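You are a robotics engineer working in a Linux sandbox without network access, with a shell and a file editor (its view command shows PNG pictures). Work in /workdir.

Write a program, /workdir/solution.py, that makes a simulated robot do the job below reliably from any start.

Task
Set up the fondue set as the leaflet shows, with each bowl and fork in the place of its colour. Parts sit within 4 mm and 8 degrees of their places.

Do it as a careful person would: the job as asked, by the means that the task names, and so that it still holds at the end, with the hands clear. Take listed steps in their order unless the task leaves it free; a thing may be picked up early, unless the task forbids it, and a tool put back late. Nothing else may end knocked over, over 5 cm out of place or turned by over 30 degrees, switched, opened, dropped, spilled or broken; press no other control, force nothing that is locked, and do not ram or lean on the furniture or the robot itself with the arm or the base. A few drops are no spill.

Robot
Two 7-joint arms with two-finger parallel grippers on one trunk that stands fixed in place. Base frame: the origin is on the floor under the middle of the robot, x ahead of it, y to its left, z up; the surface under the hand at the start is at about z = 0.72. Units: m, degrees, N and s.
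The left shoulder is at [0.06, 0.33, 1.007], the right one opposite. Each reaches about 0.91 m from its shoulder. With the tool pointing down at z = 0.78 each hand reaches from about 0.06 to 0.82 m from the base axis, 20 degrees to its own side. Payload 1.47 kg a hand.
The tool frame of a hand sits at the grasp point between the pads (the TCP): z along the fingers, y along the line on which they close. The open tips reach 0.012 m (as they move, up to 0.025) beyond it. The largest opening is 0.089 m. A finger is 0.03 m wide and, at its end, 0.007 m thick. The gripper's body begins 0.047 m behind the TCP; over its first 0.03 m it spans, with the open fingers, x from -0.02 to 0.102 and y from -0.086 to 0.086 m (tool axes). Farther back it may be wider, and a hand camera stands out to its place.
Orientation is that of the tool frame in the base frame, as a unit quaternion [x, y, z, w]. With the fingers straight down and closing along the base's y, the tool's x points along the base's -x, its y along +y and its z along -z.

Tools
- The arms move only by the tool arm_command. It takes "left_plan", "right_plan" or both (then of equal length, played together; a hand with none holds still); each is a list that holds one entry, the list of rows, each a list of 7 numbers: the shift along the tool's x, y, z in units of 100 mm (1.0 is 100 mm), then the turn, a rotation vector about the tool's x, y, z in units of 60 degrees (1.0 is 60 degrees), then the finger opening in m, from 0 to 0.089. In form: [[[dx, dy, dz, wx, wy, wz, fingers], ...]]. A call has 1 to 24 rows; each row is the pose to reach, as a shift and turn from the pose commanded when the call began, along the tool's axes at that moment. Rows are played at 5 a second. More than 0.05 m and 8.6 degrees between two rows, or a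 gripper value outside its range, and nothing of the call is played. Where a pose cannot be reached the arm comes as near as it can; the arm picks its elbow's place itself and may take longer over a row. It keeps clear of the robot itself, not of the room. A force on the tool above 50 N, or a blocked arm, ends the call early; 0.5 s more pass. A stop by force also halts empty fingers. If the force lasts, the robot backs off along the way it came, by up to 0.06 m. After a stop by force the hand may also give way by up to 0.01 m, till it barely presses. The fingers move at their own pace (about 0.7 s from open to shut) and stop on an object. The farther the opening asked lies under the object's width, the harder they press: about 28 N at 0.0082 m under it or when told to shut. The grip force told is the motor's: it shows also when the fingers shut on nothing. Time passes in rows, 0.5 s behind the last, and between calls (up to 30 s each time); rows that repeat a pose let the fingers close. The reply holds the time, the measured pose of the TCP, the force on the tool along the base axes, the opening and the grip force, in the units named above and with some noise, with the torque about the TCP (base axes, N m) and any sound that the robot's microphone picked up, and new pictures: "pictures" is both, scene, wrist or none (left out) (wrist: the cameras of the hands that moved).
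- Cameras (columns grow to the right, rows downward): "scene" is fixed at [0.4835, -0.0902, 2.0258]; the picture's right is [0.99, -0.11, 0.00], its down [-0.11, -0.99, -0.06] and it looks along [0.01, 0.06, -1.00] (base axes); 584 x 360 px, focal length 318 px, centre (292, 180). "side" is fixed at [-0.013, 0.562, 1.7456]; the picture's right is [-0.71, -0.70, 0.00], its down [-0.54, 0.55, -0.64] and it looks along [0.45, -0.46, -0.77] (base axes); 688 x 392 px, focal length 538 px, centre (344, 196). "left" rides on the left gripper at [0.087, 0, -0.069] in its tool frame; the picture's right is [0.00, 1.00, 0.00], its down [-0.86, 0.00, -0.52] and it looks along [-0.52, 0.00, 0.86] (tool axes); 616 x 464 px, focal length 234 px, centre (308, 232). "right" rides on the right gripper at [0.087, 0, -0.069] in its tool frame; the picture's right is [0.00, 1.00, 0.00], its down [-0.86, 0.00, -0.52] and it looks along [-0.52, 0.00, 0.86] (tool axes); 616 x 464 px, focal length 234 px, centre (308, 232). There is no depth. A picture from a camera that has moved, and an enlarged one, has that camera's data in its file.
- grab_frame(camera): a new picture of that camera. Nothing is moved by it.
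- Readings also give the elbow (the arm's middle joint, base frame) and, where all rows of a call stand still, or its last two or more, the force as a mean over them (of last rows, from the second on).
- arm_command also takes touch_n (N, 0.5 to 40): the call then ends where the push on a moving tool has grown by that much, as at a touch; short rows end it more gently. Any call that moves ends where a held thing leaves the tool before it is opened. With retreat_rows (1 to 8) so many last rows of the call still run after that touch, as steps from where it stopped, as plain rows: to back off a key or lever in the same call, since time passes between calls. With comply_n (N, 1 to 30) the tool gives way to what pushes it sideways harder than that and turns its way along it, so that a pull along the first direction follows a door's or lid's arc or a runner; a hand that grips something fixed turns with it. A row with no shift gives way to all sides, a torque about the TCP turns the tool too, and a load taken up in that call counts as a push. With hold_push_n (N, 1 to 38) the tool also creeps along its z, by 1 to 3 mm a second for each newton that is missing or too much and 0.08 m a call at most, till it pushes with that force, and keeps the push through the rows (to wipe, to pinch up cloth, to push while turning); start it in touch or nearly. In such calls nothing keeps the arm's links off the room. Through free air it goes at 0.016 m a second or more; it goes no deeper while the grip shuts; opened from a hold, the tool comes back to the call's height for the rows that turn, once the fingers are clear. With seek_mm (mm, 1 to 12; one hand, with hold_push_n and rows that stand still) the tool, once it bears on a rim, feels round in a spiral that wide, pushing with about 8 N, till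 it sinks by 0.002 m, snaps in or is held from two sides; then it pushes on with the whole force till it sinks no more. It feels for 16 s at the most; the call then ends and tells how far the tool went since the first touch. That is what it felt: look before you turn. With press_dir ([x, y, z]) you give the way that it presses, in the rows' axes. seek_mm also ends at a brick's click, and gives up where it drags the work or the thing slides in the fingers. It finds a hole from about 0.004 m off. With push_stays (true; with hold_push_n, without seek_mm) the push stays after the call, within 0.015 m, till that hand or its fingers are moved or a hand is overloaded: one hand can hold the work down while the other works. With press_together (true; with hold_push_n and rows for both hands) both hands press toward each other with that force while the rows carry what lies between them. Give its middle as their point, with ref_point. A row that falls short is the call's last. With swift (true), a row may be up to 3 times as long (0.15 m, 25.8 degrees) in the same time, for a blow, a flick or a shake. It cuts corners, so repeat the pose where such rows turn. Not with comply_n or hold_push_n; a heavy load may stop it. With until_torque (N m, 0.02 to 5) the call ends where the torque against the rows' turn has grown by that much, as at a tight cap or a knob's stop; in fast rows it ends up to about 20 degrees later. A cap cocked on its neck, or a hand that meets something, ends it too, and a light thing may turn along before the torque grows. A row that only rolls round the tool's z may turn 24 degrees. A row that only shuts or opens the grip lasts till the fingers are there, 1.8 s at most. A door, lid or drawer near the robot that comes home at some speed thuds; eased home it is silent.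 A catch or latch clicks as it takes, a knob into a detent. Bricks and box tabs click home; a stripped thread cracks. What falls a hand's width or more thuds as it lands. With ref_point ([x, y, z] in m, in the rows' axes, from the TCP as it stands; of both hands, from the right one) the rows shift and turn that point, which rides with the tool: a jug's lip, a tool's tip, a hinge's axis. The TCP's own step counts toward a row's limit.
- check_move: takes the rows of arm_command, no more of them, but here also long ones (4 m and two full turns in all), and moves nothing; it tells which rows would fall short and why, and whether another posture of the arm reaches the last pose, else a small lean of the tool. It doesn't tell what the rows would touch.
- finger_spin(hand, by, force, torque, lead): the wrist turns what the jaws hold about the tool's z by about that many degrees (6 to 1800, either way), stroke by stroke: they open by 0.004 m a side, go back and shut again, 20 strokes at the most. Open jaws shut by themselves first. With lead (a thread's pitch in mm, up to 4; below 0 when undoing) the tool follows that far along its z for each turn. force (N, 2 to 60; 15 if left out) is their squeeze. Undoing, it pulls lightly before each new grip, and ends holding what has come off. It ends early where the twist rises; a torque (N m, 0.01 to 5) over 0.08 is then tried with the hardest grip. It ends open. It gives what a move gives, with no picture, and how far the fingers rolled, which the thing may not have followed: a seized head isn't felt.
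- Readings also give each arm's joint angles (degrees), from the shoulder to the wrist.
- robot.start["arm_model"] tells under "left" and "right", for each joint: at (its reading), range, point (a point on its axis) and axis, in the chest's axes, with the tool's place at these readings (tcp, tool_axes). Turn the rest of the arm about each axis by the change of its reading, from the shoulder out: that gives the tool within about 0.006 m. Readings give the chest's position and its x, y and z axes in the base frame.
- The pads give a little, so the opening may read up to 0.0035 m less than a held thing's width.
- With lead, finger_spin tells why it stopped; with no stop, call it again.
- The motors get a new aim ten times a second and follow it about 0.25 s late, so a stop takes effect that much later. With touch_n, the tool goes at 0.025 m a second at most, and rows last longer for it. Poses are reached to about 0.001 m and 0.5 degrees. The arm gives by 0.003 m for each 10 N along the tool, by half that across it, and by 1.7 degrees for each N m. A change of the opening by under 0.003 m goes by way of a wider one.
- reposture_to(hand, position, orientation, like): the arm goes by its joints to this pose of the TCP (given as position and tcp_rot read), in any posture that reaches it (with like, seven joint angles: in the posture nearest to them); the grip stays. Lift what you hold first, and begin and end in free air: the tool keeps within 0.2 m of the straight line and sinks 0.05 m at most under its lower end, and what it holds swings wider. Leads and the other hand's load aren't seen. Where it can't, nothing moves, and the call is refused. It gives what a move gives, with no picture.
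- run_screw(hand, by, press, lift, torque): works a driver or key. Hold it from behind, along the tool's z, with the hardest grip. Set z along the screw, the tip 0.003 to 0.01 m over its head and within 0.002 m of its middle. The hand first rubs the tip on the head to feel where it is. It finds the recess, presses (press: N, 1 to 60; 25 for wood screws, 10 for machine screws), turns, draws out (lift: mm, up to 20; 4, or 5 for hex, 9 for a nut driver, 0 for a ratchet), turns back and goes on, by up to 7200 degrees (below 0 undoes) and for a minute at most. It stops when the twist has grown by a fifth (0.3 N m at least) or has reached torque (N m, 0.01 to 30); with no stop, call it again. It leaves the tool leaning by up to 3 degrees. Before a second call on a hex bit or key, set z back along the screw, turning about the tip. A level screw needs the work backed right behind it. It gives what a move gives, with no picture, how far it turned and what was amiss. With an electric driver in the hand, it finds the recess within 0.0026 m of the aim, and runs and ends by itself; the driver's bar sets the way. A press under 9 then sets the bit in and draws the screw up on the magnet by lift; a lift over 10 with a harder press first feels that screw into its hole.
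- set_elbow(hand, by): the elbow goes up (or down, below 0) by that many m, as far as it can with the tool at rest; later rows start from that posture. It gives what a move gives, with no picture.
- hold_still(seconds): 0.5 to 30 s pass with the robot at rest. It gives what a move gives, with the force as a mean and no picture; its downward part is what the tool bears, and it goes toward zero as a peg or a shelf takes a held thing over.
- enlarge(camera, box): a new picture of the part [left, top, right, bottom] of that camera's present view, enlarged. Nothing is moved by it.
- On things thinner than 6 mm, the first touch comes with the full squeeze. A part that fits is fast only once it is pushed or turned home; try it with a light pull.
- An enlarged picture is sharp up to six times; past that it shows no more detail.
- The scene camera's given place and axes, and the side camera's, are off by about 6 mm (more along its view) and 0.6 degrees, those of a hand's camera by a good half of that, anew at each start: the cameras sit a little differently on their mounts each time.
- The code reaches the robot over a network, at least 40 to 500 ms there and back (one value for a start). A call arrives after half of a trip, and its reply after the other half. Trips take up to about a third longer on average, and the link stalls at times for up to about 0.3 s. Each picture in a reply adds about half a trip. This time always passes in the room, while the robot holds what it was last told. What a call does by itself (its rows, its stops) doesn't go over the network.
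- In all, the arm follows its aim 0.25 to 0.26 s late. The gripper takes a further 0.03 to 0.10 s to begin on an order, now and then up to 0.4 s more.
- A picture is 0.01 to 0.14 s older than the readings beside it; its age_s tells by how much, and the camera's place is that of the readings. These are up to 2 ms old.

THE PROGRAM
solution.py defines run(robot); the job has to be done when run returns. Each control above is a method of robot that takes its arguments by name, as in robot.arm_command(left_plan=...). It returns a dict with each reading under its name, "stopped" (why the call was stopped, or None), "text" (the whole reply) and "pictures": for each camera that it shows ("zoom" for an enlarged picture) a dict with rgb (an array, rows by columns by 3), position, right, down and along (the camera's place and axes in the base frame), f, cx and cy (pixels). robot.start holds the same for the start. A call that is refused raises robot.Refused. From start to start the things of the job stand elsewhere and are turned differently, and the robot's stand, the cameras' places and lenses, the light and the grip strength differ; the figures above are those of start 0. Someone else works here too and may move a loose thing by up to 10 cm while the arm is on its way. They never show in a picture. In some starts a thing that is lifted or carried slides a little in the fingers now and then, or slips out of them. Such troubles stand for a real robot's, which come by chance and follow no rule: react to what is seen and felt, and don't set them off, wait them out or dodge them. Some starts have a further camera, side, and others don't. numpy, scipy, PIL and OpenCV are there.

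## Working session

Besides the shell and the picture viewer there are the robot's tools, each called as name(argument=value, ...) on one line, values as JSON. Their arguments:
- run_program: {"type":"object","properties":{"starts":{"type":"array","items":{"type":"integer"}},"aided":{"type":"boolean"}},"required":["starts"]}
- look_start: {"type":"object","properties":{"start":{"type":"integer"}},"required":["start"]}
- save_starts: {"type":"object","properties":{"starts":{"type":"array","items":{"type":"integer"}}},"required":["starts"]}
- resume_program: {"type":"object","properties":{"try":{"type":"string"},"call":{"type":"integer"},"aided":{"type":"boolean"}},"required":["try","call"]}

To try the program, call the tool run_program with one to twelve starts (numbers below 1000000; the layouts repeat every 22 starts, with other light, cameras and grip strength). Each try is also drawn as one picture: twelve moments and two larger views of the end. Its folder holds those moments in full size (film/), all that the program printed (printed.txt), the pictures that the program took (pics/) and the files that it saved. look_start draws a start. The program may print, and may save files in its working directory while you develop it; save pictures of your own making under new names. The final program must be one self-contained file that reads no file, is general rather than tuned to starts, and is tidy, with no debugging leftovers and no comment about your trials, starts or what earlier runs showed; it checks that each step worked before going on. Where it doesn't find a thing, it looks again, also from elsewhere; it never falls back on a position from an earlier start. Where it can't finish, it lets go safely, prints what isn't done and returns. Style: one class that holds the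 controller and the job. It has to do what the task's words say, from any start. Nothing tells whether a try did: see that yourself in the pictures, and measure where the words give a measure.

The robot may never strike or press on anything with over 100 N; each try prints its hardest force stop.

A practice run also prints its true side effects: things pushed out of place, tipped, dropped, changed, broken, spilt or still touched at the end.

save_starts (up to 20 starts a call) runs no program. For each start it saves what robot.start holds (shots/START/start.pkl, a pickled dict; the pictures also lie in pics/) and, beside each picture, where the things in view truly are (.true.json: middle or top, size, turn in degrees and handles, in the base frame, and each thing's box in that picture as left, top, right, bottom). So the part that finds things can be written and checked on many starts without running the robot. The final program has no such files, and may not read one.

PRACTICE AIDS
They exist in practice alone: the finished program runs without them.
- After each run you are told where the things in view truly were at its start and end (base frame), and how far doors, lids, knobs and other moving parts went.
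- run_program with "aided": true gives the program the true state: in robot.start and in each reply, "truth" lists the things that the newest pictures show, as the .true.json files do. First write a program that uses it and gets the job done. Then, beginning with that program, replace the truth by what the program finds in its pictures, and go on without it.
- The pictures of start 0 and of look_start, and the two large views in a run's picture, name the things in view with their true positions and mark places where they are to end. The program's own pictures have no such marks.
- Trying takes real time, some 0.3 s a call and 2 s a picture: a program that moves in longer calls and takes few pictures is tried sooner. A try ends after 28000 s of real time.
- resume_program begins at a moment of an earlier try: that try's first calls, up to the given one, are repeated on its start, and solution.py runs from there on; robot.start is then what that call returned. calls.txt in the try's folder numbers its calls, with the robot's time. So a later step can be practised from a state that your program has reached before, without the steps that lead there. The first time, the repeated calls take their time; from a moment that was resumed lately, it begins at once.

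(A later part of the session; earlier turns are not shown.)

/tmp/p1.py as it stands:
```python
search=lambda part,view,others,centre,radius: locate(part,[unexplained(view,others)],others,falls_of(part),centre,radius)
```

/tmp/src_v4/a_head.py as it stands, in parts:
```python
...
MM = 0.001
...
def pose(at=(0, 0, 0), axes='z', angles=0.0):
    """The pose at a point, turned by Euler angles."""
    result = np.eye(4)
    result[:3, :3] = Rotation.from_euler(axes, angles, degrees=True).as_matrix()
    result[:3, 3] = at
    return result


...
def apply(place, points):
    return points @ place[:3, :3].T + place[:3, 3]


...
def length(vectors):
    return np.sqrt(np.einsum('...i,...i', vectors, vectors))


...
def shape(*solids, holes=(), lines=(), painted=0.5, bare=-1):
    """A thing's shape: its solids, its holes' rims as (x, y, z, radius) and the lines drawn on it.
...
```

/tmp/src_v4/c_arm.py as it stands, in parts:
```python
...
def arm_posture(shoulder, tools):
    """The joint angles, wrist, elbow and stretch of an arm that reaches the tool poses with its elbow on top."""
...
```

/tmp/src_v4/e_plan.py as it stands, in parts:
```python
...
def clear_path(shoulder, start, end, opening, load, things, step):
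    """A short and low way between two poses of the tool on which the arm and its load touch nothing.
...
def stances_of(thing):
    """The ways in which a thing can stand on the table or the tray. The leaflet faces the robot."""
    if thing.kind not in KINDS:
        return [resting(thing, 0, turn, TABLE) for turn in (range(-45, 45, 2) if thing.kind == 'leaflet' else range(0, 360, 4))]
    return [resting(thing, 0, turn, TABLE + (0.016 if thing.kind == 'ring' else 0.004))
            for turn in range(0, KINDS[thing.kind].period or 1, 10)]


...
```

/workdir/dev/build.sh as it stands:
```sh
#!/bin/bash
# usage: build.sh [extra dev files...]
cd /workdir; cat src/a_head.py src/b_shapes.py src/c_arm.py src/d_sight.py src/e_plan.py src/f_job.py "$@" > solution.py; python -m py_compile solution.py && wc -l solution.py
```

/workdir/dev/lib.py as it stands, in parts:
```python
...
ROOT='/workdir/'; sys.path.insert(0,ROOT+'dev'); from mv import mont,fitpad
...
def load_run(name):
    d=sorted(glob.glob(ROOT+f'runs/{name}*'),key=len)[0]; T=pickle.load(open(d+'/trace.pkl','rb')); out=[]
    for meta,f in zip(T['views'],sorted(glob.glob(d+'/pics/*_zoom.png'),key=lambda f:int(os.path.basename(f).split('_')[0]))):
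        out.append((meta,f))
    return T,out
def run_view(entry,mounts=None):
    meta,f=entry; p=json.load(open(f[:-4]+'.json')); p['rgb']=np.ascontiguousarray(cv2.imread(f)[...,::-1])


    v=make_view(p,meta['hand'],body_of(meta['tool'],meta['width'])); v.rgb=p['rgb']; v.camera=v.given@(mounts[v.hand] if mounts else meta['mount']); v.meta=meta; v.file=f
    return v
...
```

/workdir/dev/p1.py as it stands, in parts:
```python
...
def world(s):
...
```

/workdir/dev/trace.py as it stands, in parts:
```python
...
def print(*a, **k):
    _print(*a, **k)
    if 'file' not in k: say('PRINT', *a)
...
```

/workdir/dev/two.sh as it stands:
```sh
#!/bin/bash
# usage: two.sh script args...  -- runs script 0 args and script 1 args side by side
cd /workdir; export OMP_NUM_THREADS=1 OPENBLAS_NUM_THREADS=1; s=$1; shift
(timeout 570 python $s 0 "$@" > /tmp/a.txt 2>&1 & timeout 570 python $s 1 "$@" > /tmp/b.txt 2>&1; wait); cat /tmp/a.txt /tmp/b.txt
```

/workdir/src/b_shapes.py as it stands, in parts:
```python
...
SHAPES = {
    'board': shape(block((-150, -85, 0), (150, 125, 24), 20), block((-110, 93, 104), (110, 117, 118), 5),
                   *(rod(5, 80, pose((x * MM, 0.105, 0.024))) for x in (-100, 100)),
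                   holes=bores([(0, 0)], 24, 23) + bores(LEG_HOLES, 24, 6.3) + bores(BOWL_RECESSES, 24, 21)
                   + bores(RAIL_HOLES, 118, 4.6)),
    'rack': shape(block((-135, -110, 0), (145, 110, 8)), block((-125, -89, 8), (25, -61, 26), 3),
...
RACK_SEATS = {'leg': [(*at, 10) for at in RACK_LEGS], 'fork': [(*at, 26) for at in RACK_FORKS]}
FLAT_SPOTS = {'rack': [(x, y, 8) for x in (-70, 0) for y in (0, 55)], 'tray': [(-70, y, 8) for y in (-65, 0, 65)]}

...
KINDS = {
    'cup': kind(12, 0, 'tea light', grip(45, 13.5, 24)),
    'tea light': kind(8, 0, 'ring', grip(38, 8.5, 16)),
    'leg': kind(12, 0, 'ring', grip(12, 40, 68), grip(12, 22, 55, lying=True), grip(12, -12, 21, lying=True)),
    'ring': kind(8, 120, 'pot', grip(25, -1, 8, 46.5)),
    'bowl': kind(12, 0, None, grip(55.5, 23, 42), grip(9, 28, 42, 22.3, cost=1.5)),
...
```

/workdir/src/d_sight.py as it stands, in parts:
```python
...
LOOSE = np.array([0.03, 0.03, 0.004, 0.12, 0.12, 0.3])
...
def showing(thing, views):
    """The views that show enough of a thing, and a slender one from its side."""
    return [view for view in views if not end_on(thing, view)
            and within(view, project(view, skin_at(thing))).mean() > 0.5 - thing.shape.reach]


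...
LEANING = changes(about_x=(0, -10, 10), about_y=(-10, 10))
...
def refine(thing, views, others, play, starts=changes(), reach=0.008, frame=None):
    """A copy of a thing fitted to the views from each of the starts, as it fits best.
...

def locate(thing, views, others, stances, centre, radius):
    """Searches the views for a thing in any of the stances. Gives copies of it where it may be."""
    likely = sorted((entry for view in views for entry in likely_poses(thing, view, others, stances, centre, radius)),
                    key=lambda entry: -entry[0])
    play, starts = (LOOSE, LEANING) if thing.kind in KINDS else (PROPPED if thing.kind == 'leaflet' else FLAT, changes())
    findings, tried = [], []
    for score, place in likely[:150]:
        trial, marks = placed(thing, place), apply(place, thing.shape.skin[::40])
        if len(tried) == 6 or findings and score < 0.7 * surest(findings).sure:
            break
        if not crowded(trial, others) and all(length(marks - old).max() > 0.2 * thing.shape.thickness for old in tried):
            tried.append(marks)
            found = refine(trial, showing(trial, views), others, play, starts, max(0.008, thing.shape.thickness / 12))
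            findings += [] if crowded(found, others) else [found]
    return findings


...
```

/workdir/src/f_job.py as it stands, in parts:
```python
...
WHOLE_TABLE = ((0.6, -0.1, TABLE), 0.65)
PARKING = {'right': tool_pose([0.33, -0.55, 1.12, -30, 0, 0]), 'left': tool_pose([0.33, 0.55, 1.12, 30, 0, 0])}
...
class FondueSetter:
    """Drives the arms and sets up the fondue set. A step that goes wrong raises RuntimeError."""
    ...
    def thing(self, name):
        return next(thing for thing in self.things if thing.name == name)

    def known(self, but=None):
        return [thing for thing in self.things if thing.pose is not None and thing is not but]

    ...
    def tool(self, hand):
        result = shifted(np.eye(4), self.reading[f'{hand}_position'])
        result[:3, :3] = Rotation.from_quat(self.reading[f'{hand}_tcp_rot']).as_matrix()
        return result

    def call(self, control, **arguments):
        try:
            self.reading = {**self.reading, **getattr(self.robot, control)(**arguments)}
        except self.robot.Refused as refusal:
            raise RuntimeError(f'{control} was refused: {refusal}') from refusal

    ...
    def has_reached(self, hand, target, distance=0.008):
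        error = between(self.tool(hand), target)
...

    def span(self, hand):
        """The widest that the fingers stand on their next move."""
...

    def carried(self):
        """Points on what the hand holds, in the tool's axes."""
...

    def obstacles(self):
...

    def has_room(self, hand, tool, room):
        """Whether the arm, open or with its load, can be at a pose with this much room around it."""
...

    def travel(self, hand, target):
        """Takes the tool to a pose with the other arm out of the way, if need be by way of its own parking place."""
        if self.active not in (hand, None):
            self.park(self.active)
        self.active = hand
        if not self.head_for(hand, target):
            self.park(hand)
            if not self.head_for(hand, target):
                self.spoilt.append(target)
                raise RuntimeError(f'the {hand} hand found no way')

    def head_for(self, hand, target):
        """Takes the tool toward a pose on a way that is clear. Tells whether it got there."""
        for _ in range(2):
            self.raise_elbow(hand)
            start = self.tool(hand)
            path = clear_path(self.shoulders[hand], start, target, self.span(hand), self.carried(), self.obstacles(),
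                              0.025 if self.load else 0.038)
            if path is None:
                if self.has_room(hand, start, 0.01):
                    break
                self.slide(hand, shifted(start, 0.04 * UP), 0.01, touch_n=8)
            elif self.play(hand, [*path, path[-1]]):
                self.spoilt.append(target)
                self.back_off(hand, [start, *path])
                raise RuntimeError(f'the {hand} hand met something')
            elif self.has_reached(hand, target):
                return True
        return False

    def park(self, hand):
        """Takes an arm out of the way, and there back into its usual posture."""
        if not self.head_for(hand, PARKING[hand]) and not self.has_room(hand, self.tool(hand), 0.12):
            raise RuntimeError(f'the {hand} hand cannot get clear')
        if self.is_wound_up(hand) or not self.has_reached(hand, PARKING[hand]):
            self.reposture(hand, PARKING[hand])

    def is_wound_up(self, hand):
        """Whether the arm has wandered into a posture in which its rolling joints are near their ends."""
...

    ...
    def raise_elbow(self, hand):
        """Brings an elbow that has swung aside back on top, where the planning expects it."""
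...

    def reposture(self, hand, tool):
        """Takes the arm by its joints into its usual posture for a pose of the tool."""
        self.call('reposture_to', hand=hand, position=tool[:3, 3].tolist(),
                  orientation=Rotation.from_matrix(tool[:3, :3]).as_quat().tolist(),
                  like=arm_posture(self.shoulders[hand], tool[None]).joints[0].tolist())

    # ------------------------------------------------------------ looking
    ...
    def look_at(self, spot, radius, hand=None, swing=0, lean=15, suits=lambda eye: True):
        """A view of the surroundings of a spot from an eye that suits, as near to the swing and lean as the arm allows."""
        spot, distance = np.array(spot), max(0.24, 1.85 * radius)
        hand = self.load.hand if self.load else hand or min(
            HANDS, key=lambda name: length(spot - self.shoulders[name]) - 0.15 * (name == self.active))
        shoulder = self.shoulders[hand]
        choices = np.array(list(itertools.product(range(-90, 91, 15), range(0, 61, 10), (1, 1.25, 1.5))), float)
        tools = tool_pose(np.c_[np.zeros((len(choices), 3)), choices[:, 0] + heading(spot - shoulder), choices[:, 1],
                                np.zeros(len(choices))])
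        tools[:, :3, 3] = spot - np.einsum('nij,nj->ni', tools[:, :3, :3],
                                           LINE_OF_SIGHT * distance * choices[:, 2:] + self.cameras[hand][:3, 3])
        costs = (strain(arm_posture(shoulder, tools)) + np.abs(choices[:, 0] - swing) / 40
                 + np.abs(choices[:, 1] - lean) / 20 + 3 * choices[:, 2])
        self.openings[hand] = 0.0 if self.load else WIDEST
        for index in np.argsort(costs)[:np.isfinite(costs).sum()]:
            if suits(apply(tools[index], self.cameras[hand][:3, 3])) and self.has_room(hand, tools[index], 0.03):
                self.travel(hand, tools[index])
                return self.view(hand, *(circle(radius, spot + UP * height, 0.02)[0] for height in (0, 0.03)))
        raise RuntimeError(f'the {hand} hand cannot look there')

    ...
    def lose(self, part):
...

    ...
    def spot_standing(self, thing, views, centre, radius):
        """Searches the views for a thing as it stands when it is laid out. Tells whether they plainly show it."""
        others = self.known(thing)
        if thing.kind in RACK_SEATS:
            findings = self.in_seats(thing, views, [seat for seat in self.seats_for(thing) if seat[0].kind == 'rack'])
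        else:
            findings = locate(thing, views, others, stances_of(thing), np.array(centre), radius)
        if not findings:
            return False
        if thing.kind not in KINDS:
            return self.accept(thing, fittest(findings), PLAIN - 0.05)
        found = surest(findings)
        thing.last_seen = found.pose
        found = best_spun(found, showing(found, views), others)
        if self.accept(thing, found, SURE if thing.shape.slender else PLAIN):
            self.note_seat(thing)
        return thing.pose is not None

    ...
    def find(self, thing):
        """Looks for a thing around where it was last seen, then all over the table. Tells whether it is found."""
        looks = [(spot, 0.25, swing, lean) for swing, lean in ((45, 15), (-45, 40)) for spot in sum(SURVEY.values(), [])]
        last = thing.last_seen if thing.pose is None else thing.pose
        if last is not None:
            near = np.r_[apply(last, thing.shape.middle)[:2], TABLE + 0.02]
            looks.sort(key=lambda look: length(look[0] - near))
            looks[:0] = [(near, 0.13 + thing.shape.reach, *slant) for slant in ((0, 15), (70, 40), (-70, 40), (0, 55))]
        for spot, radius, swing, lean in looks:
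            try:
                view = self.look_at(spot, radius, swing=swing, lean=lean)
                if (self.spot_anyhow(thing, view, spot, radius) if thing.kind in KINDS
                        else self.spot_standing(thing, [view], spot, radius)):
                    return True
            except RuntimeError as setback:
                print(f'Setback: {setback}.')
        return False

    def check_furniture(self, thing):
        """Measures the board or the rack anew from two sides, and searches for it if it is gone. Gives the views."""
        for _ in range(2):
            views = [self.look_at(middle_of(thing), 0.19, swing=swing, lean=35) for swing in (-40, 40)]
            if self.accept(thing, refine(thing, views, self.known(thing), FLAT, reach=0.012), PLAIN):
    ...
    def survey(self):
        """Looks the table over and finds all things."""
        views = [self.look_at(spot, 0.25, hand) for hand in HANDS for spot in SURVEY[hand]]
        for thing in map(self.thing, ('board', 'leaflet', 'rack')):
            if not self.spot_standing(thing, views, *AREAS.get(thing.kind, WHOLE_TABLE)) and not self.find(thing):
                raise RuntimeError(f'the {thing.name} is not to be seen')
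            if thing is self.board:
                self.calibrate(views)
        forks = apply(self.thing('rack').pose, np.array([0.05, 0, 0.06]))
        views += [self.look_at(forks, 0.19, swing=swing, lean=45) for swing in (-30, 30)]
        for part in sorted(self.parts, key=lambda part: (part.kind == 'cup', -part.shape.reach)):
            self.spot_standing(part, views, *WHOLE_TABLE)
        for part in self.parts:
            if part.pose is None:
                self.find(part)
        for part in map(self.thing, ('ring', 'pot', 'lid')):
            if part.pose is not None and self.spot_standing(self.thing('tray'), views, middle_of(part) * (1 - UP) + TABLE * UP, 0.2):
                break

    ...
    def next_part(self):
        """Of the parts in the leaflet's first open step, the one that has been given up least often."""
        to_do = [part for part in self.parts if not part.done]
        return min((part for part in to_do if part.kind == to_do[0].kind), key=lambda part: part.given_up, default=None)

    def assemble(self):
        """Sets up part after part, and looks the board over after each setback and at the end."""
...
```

```bash
cd /workdir; for f in runs/0{15,16,18,20}_*/log.txt; do grep -B1 'slipped out' $f | grep -v '^--' | paste - - | sed -E "s#^#$(echo $f | cut -c6-18 | sed 's#/.*##') #; s/\] +[lr] / /; s/miss.*PRINT Setback: the//; s/slipped.*//" | cut -c1-150; done; echo; grep -h 'PRINT Setback' runs/0{15,16,18,20}_*/log.txt | sed -E 's/.*Setback: //; s/(red|blue|green|yellow) //' | sort | uniq -c | sort -rn
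```

```text
015_start19 [93 266s n6 T20 at [ 0.5081 -0.0265  0.8037] [-68.7   1.    1.6]  cup 
015_start19 [182 448s n6 T20 at [ 0.5097 -0.0331  0.8112] [77.3  0.2 -0.1]  cup 
015_start4 [254 666s n24  at [ 0.4733 -0.0434  0.8548] [-48.5  11.   -0.2]  yellow bowl 
015_start8 [116 326s n24  at [ 0.4421 -0.1356  0.8561] [-57.5   0.3  -0.1]  leg 
016_start8 [196 478s n21  at [0.4325 0.0427 0.831 ] [-63.5   0.4   0.1]  yellow bowl 
016_start8 [307 722s n24  at [0.5589 0.0058 1.0102] [-54.7  20.   -0.1]  red fork 
018_start102 [340 771s n24  at [ 0.5999 -0.4071  0.9518] [ 1.9  0.7 -0.1]  lid 
018_start99 [181 469s n24  at [0.4079 0.3595 0.8569] [66.4 -9.7 -0.2]  blue bowl 
020_start114 [195 504s n6 T20 at [0.8525 0.2465 0.8043] [-44.9  30.3   0.1]  green bowl 
020_start118 [175 455s n24  at [0.6124 0.1562 0.9059] [60.1 30.5 -0.5]  blue bowl 
020_start123 [138 382s n22  at [ 0.5783 -0.238   0.8513] [-30.5  -0.1   0.3]  ring 
020_start123 [233 594s n6 T20 at [0.5094 0.3023 0.8114] [-80.1   8.7  -3.2]  red bowl 
020_start126 [230 574s n24  at [0.8494 0.264  0.8138] [-4.8 20.4  0. ]  yellow bowl 
020_start127 [172 446s n24  at [0.8341 0.3548 0.9047] [-18.3  20.3  -0.1]  blue bowl 
020_start129 [354 974s n6 T20 at [ 0.3431 -0.2776  0.8317] [-154.8   -0.2    5. ]  pot 

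     42 no hand can bring the fork to its place.
     30 no hand can bring the bowl to its place.
     17 the right hand found no way.
     13 no hand can bring the leg to its place.
      8 the bowl slipped out of the fingers.
      7 the bowl is not where it was.
      3 the tea light does not go where it should.
      2 the left hand found no way.
      2 the grip on the bowl missed.
      2 the fork is not where it was.
      2 the fork does not go where it should.
      2 the cup slipped out of the fingers.
      1 the tea light is not where it was.
      1 the ring slipped out of the fingers.
      1 the pot slipped out of the fingers.
      1 the lid slipped out of the fingers.
      1 the leg slipped out of the fingers.
      1 the leg does not go where it should.
      1 the grip on the tea light missed.
      1 the fork slipped out of the fingers.
      1 the cup does not go where it should.
      1 the bowl does not go where it should.
      1 reposture_to was refused: it found no way there; nothing moved.
```

```bash
cd /workdir; cp -r src /tmp/src_v5; python - <<'EOF'
import re
def sub(f,a,b):
    s=open(f).read(); assert s.count(a)==1,(f,a,s.count(a)); open(f,'w').write(s.replace(a,b))
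F='src/f_job.py'; D='src/d_sight.py'; B='src/b_shapes.py'
sub(B,"FLAT_SPOTS =","LOOKALIKES = {'cup': 'tea light', 'tea light': 'cup'}\nFLAT_SPOTS =")
sub(D,'''def locate(thing,''','''def is_mistaken(found, views, others):
    """Whether a part that looks much like a found one fits better in its place."""
    if found.kind not in LOOKALIKES:
        return False
    rival = Record(**{**vars(found), 'kind': LOOKALIKES[found.kind], 'shape': SHAPES[LOOKALIKES[found.kind]]})
    rival.pose = found.pose @ pose(found.shape.middle - rival.shape.middle)
    return refine(rival, showing(found, views), others, LOOSE, LEANING).evidence > found.evidence


def locate(thing,''')
sub(F,'''            findings = locate(thing, views, others, stances_of(thing), np.array(centre), radius)
''','''            findings = [found for found in locate(thing, views, others, stances_of(thing), np.array(centre), radius)
                        if not is_mistaken(found, views, others)]
''')
sub(F,'''            path = clear_path(self.shoulders[hand], start, target, self.span(hand), self.carried(), self.obstacles(),
                              0.025 if self.load else 0.038)
''','''            path = self.way(hand, start, target)
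''')
sub(F,'''    def travel(self, hand, target):''','''    def way(self, hand, start, end):
        return clear_path(self.shoulders[hand], start, end, self.span(hand), self.carried(), self.obstacles(),
                          0.025 if self.load else 0.038)

    def travel(self, hand, target):''')
sub(F,'''        for index in np.argsort(costs)[:np.isfinite(costs).sum()]:
            if suits(apply(tools[index], self.cameras[hand][:3, 3])) and self.has_room(hand, tools[index], 0.03):
                self.travel(hand, tools[index])
''','''        for tool in tools[np.argsort(costs)[:np.isfinite(costs).sum()]]:
            if (suits(apply(tool, self.cameras[hand][:3, 3])) and self.has_room(hand, tool, 0.03)
                    and self.way(hand, PARKING[hand], tool) is not None):
                self.travel(hand, tool)
''')
sub(F,'''        if self.is_wound_up(hand) or not self.has_reached(hand, PARKING[hand]):
            self.reposture''','''        if self.is_wound_up(hand) or not self.has_reached(hand, PARKING[hand]):
            self.raise_elbow(hand)
            self.reposture''')
sub(F,'''        """Takes the arm by its joints into its usual posture for a pose of the tool."""
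        self.call('reposture_to', hand=hand, position=tool[:3, 3].tolist(),
                  orientation=Rotation.from_matrix(tool[:3, :3]).as_quat().tolist(),
                  like=arm_posture(self.shoulders[hand], tool[None]).joints[0].tolist())
''','''        """Takes the arm by its joints into its usual posture for a pose of the tool, if there is a way."""
        with contextlib.suppress(RuntimeError):
            self.call('reposture_to', hand=hand, position=tool[:3, 3].tolist(),
                      orientation=Rotation.from_matrix(tool[:3, :3]).as_quat().tolist(),
                      like=arm_posture(self.shoulders[hand], tool[None]).joints[0].tolist())
''')
sub(F,'''        """Of the parts in the leaflet's first open step, the one that has been given up least often."""
        to_do = [part for part in self.parts if not part.done]
''','''        """Of the parts in the leaflet's first open step, the one that has been given up least often.

        One that has been given up twice is left out if no later part would cover it."""
        to_do = [part for part in self.parts if not part.done and (part.given_up < 2 or KINDS[part.kind].cover)]
''')
sub(F,'''                print(f'Setback: {setback}.')
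        return False

    def check_furniture''','''                print(f'Setback: {setback}.')
        for other in self.known():
            if other.kind == LOOKALIKES.get(thing.kind) and not other.done:
                self.lose(other)
        return False

    def check_furniture''')
sub(F,"key=lambda part: (part.kind == 'cup', -part.shape.reach)","key=lambda part: -part.shape.reach")
EOF
cat dev/sv3.py; cat dev/mk.sh
```

```text
# offline survey (first pass) on recorded views: sure of the best finding, and of the best wrong one
src=open('/workdir/dev/cs.py').read(); exec(src[:src.index("if __name__=='__main__':\n  for name")])
for name in sys.argv[1:]:
    V,s=survey_views(name); W=world(s%22); J=FondueSetter(W.robot); t0=time.process_time(); out=[]
    views=V[:7]+V[13:15] if name[:3]!='010' else [v for v in V if v.name in ('r_near','r_far','r_leaf','r_mid','l_near','l_far')]
    for t in [J.board,J.thing('leaflet'),J.thing('rack'),*sorted(J.parts,key=lambda t:-t.shape.reach),J.thing('tray')]:
        if t.kind in RACK_SEATS: F=J.in_seats(t,views,[seat for seat in J.seats_for(t) if seat[0].kind=='rack'])
        else: c,r=AREAS.get(t.kind,WHOLE_TABLE); F=locate(t,views,J.known(),stances_of(t),np.array(c),r)
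        err=lambda f:min(length(middle_of(f)-middle_of(w)) for w in W.things if w.name==t.name and w.pose is not None)
        if not F: out.append(f'{t.name}:NONE'); continue
        b=surest(F)
        if t.kind in('pot','ring'): b=best_turned(b,showing(b,views),J.known(),[0])
        wrong=max([f.sure for f in F if err(f)>0.07],default=0); e=err(b)
        if b.sure>0.42 and e<0.02: t.pose=b.pose
        else: t.pose=W.thing(t.name).pose
        if b.sure<0.6 or e>0.005 or wrong>0.35: out.append(f"{t.name}:{b.sure:.2f}"+(f"@{e*1000:.0f}" if e>0.005 else '')+(f"(w{wrong:.2f})" if wrong>0.35 else ''))
    print(name[:3],s,f'{time.process_time()-t0:.0f}s',*out,sep=' | ',flush=True)
#!/bin/bash
# usage: mk.sh "args for core 1" "args for core 2"
cd /workdir; export OMP_NUM_THREADS=1 OPENBLAS_NUM_THREADS=1
(timeout 560 python dev/mock.py $1 > /tmp/a.txt 2>&1 & timeout 560 python dev/mock.py $2 > /tmp/b.txt 2>&1; wait); cut -c1-200 /tmp/a.txt /tmp/b.txt | uniq -c | sed 's/^ *1 //' | head -${3:-60}
```

```bash
cd /workdir; cat > dev/tw2.py <<'EOF'
# cup / tea light through spot_standing on recorded survey views
import sys; exec(open('/workdir/dev/p1.py').read().split("if __name__")[0])
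half=int(sys.argv[1]); runs=sorted(os.path.basename(d) for pat in sys.argv[2:] for d in glob.glob(ROOT+'runs/'+pat))
res=[]
for name in runs[half::2]:
    try: T,E=load_run(name)
    except Exception as e: continue
    V=[run_view(e,T['mounts']) for e in E[:7]+E[13:15]]
    J=FondueSetter(world(0).robot)
    for t,(n,k,c,p) in zip(J.things,E[15][0]['before']): t.pose=None if k in('cup','tea light','tray') else p
    tr={x['name']:x for e in E[:15] for x in e[0]['truth']}
    out=[]
    for k,tn in (('cup','candle cup'),('tea light','tea light')):
        t=J.thing(k); ok=J.spot_standing(t,V,*WHOLE_TABLE)
        e=length(apply(t.last_seen,t.shape.middle)[:2]-tr[tn]['centre'][:2])/MM if t.last_seen is not None else -1
        out.append(f"{'ok' if ok else 'NO'}{e:.0f}")
    res.append(name[9:]+':'+'/'.join(out))
print(*res)
EOF
time dev/two.sh dev/tw2.py '020_*' '018_*' '016_*' '017_*'
```

```text
0:ok2/ok1 13:ok2/ok1 19:ok2/ok0 27:ok3/ok1 3:ok2/ok1 43:ok2/ok0 46:ok2/ok3 49:ok3/ok0 51:ok1/ok0 54:ok3/ok1 100:ok0/ok0 103:ok4/ok2 106:ok4/ok1 93:ok4/ok0 95:ok2/ok2 98:ok3/ok0 110:ok2/ok2 113:ok3/ok0 118:ok1/ok1 123:ok1/ok1 127:ok0/ok2 130:ok1/ok0
1:ok2/ok1 16:ok1/ok0 24:NO1/ok2 29:ok1/ok1 33:ok2/ok1 8:ok1/ok2 48:ok1/ok0 50:NO1/ok1 53:ok1/ok1 56:ok2/ok1 102:ok4/ok1 105:ok1/ok2 90:ok2/ok2 94:ok1/ok1 97:ok0/ok0 99:ok4/ok1 111:ok2/ok1 114:ok1/ok0 119:ok1/ok1 126:ok2/ok2 129:ok2/ok1 131:ok3/ok1
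real	4m8.161s
user	8m5.441s
sys	0m1.014s
```

```bash
cd /workdir; time dev/mk.sh "19 3" "0 8"
```

```text
start 19
The fondue set is set up.
   243 calls 699s sim 105 pics, cpu 12s, wrong: []
start 3
The fondue set is set up.
   253 calls 750s sim 105 pics, cpu 22s, wrong: []
start 0
The fondue set is set up.
   261 calls 789s sim 105 pics, cpu 32s, wrong: []
start 8
The fondue set is set up.
   250 calls 743s sim 105 pics, cpu 17s, wrong: []
real	0m49.497s
user	1m21.873s
sys	0m1.767s
```

```bash
cd /workdir; dev/build.sh dev/trace.py; cp -r src /tmp/src_v6
```

```text
1781 solution.py
```

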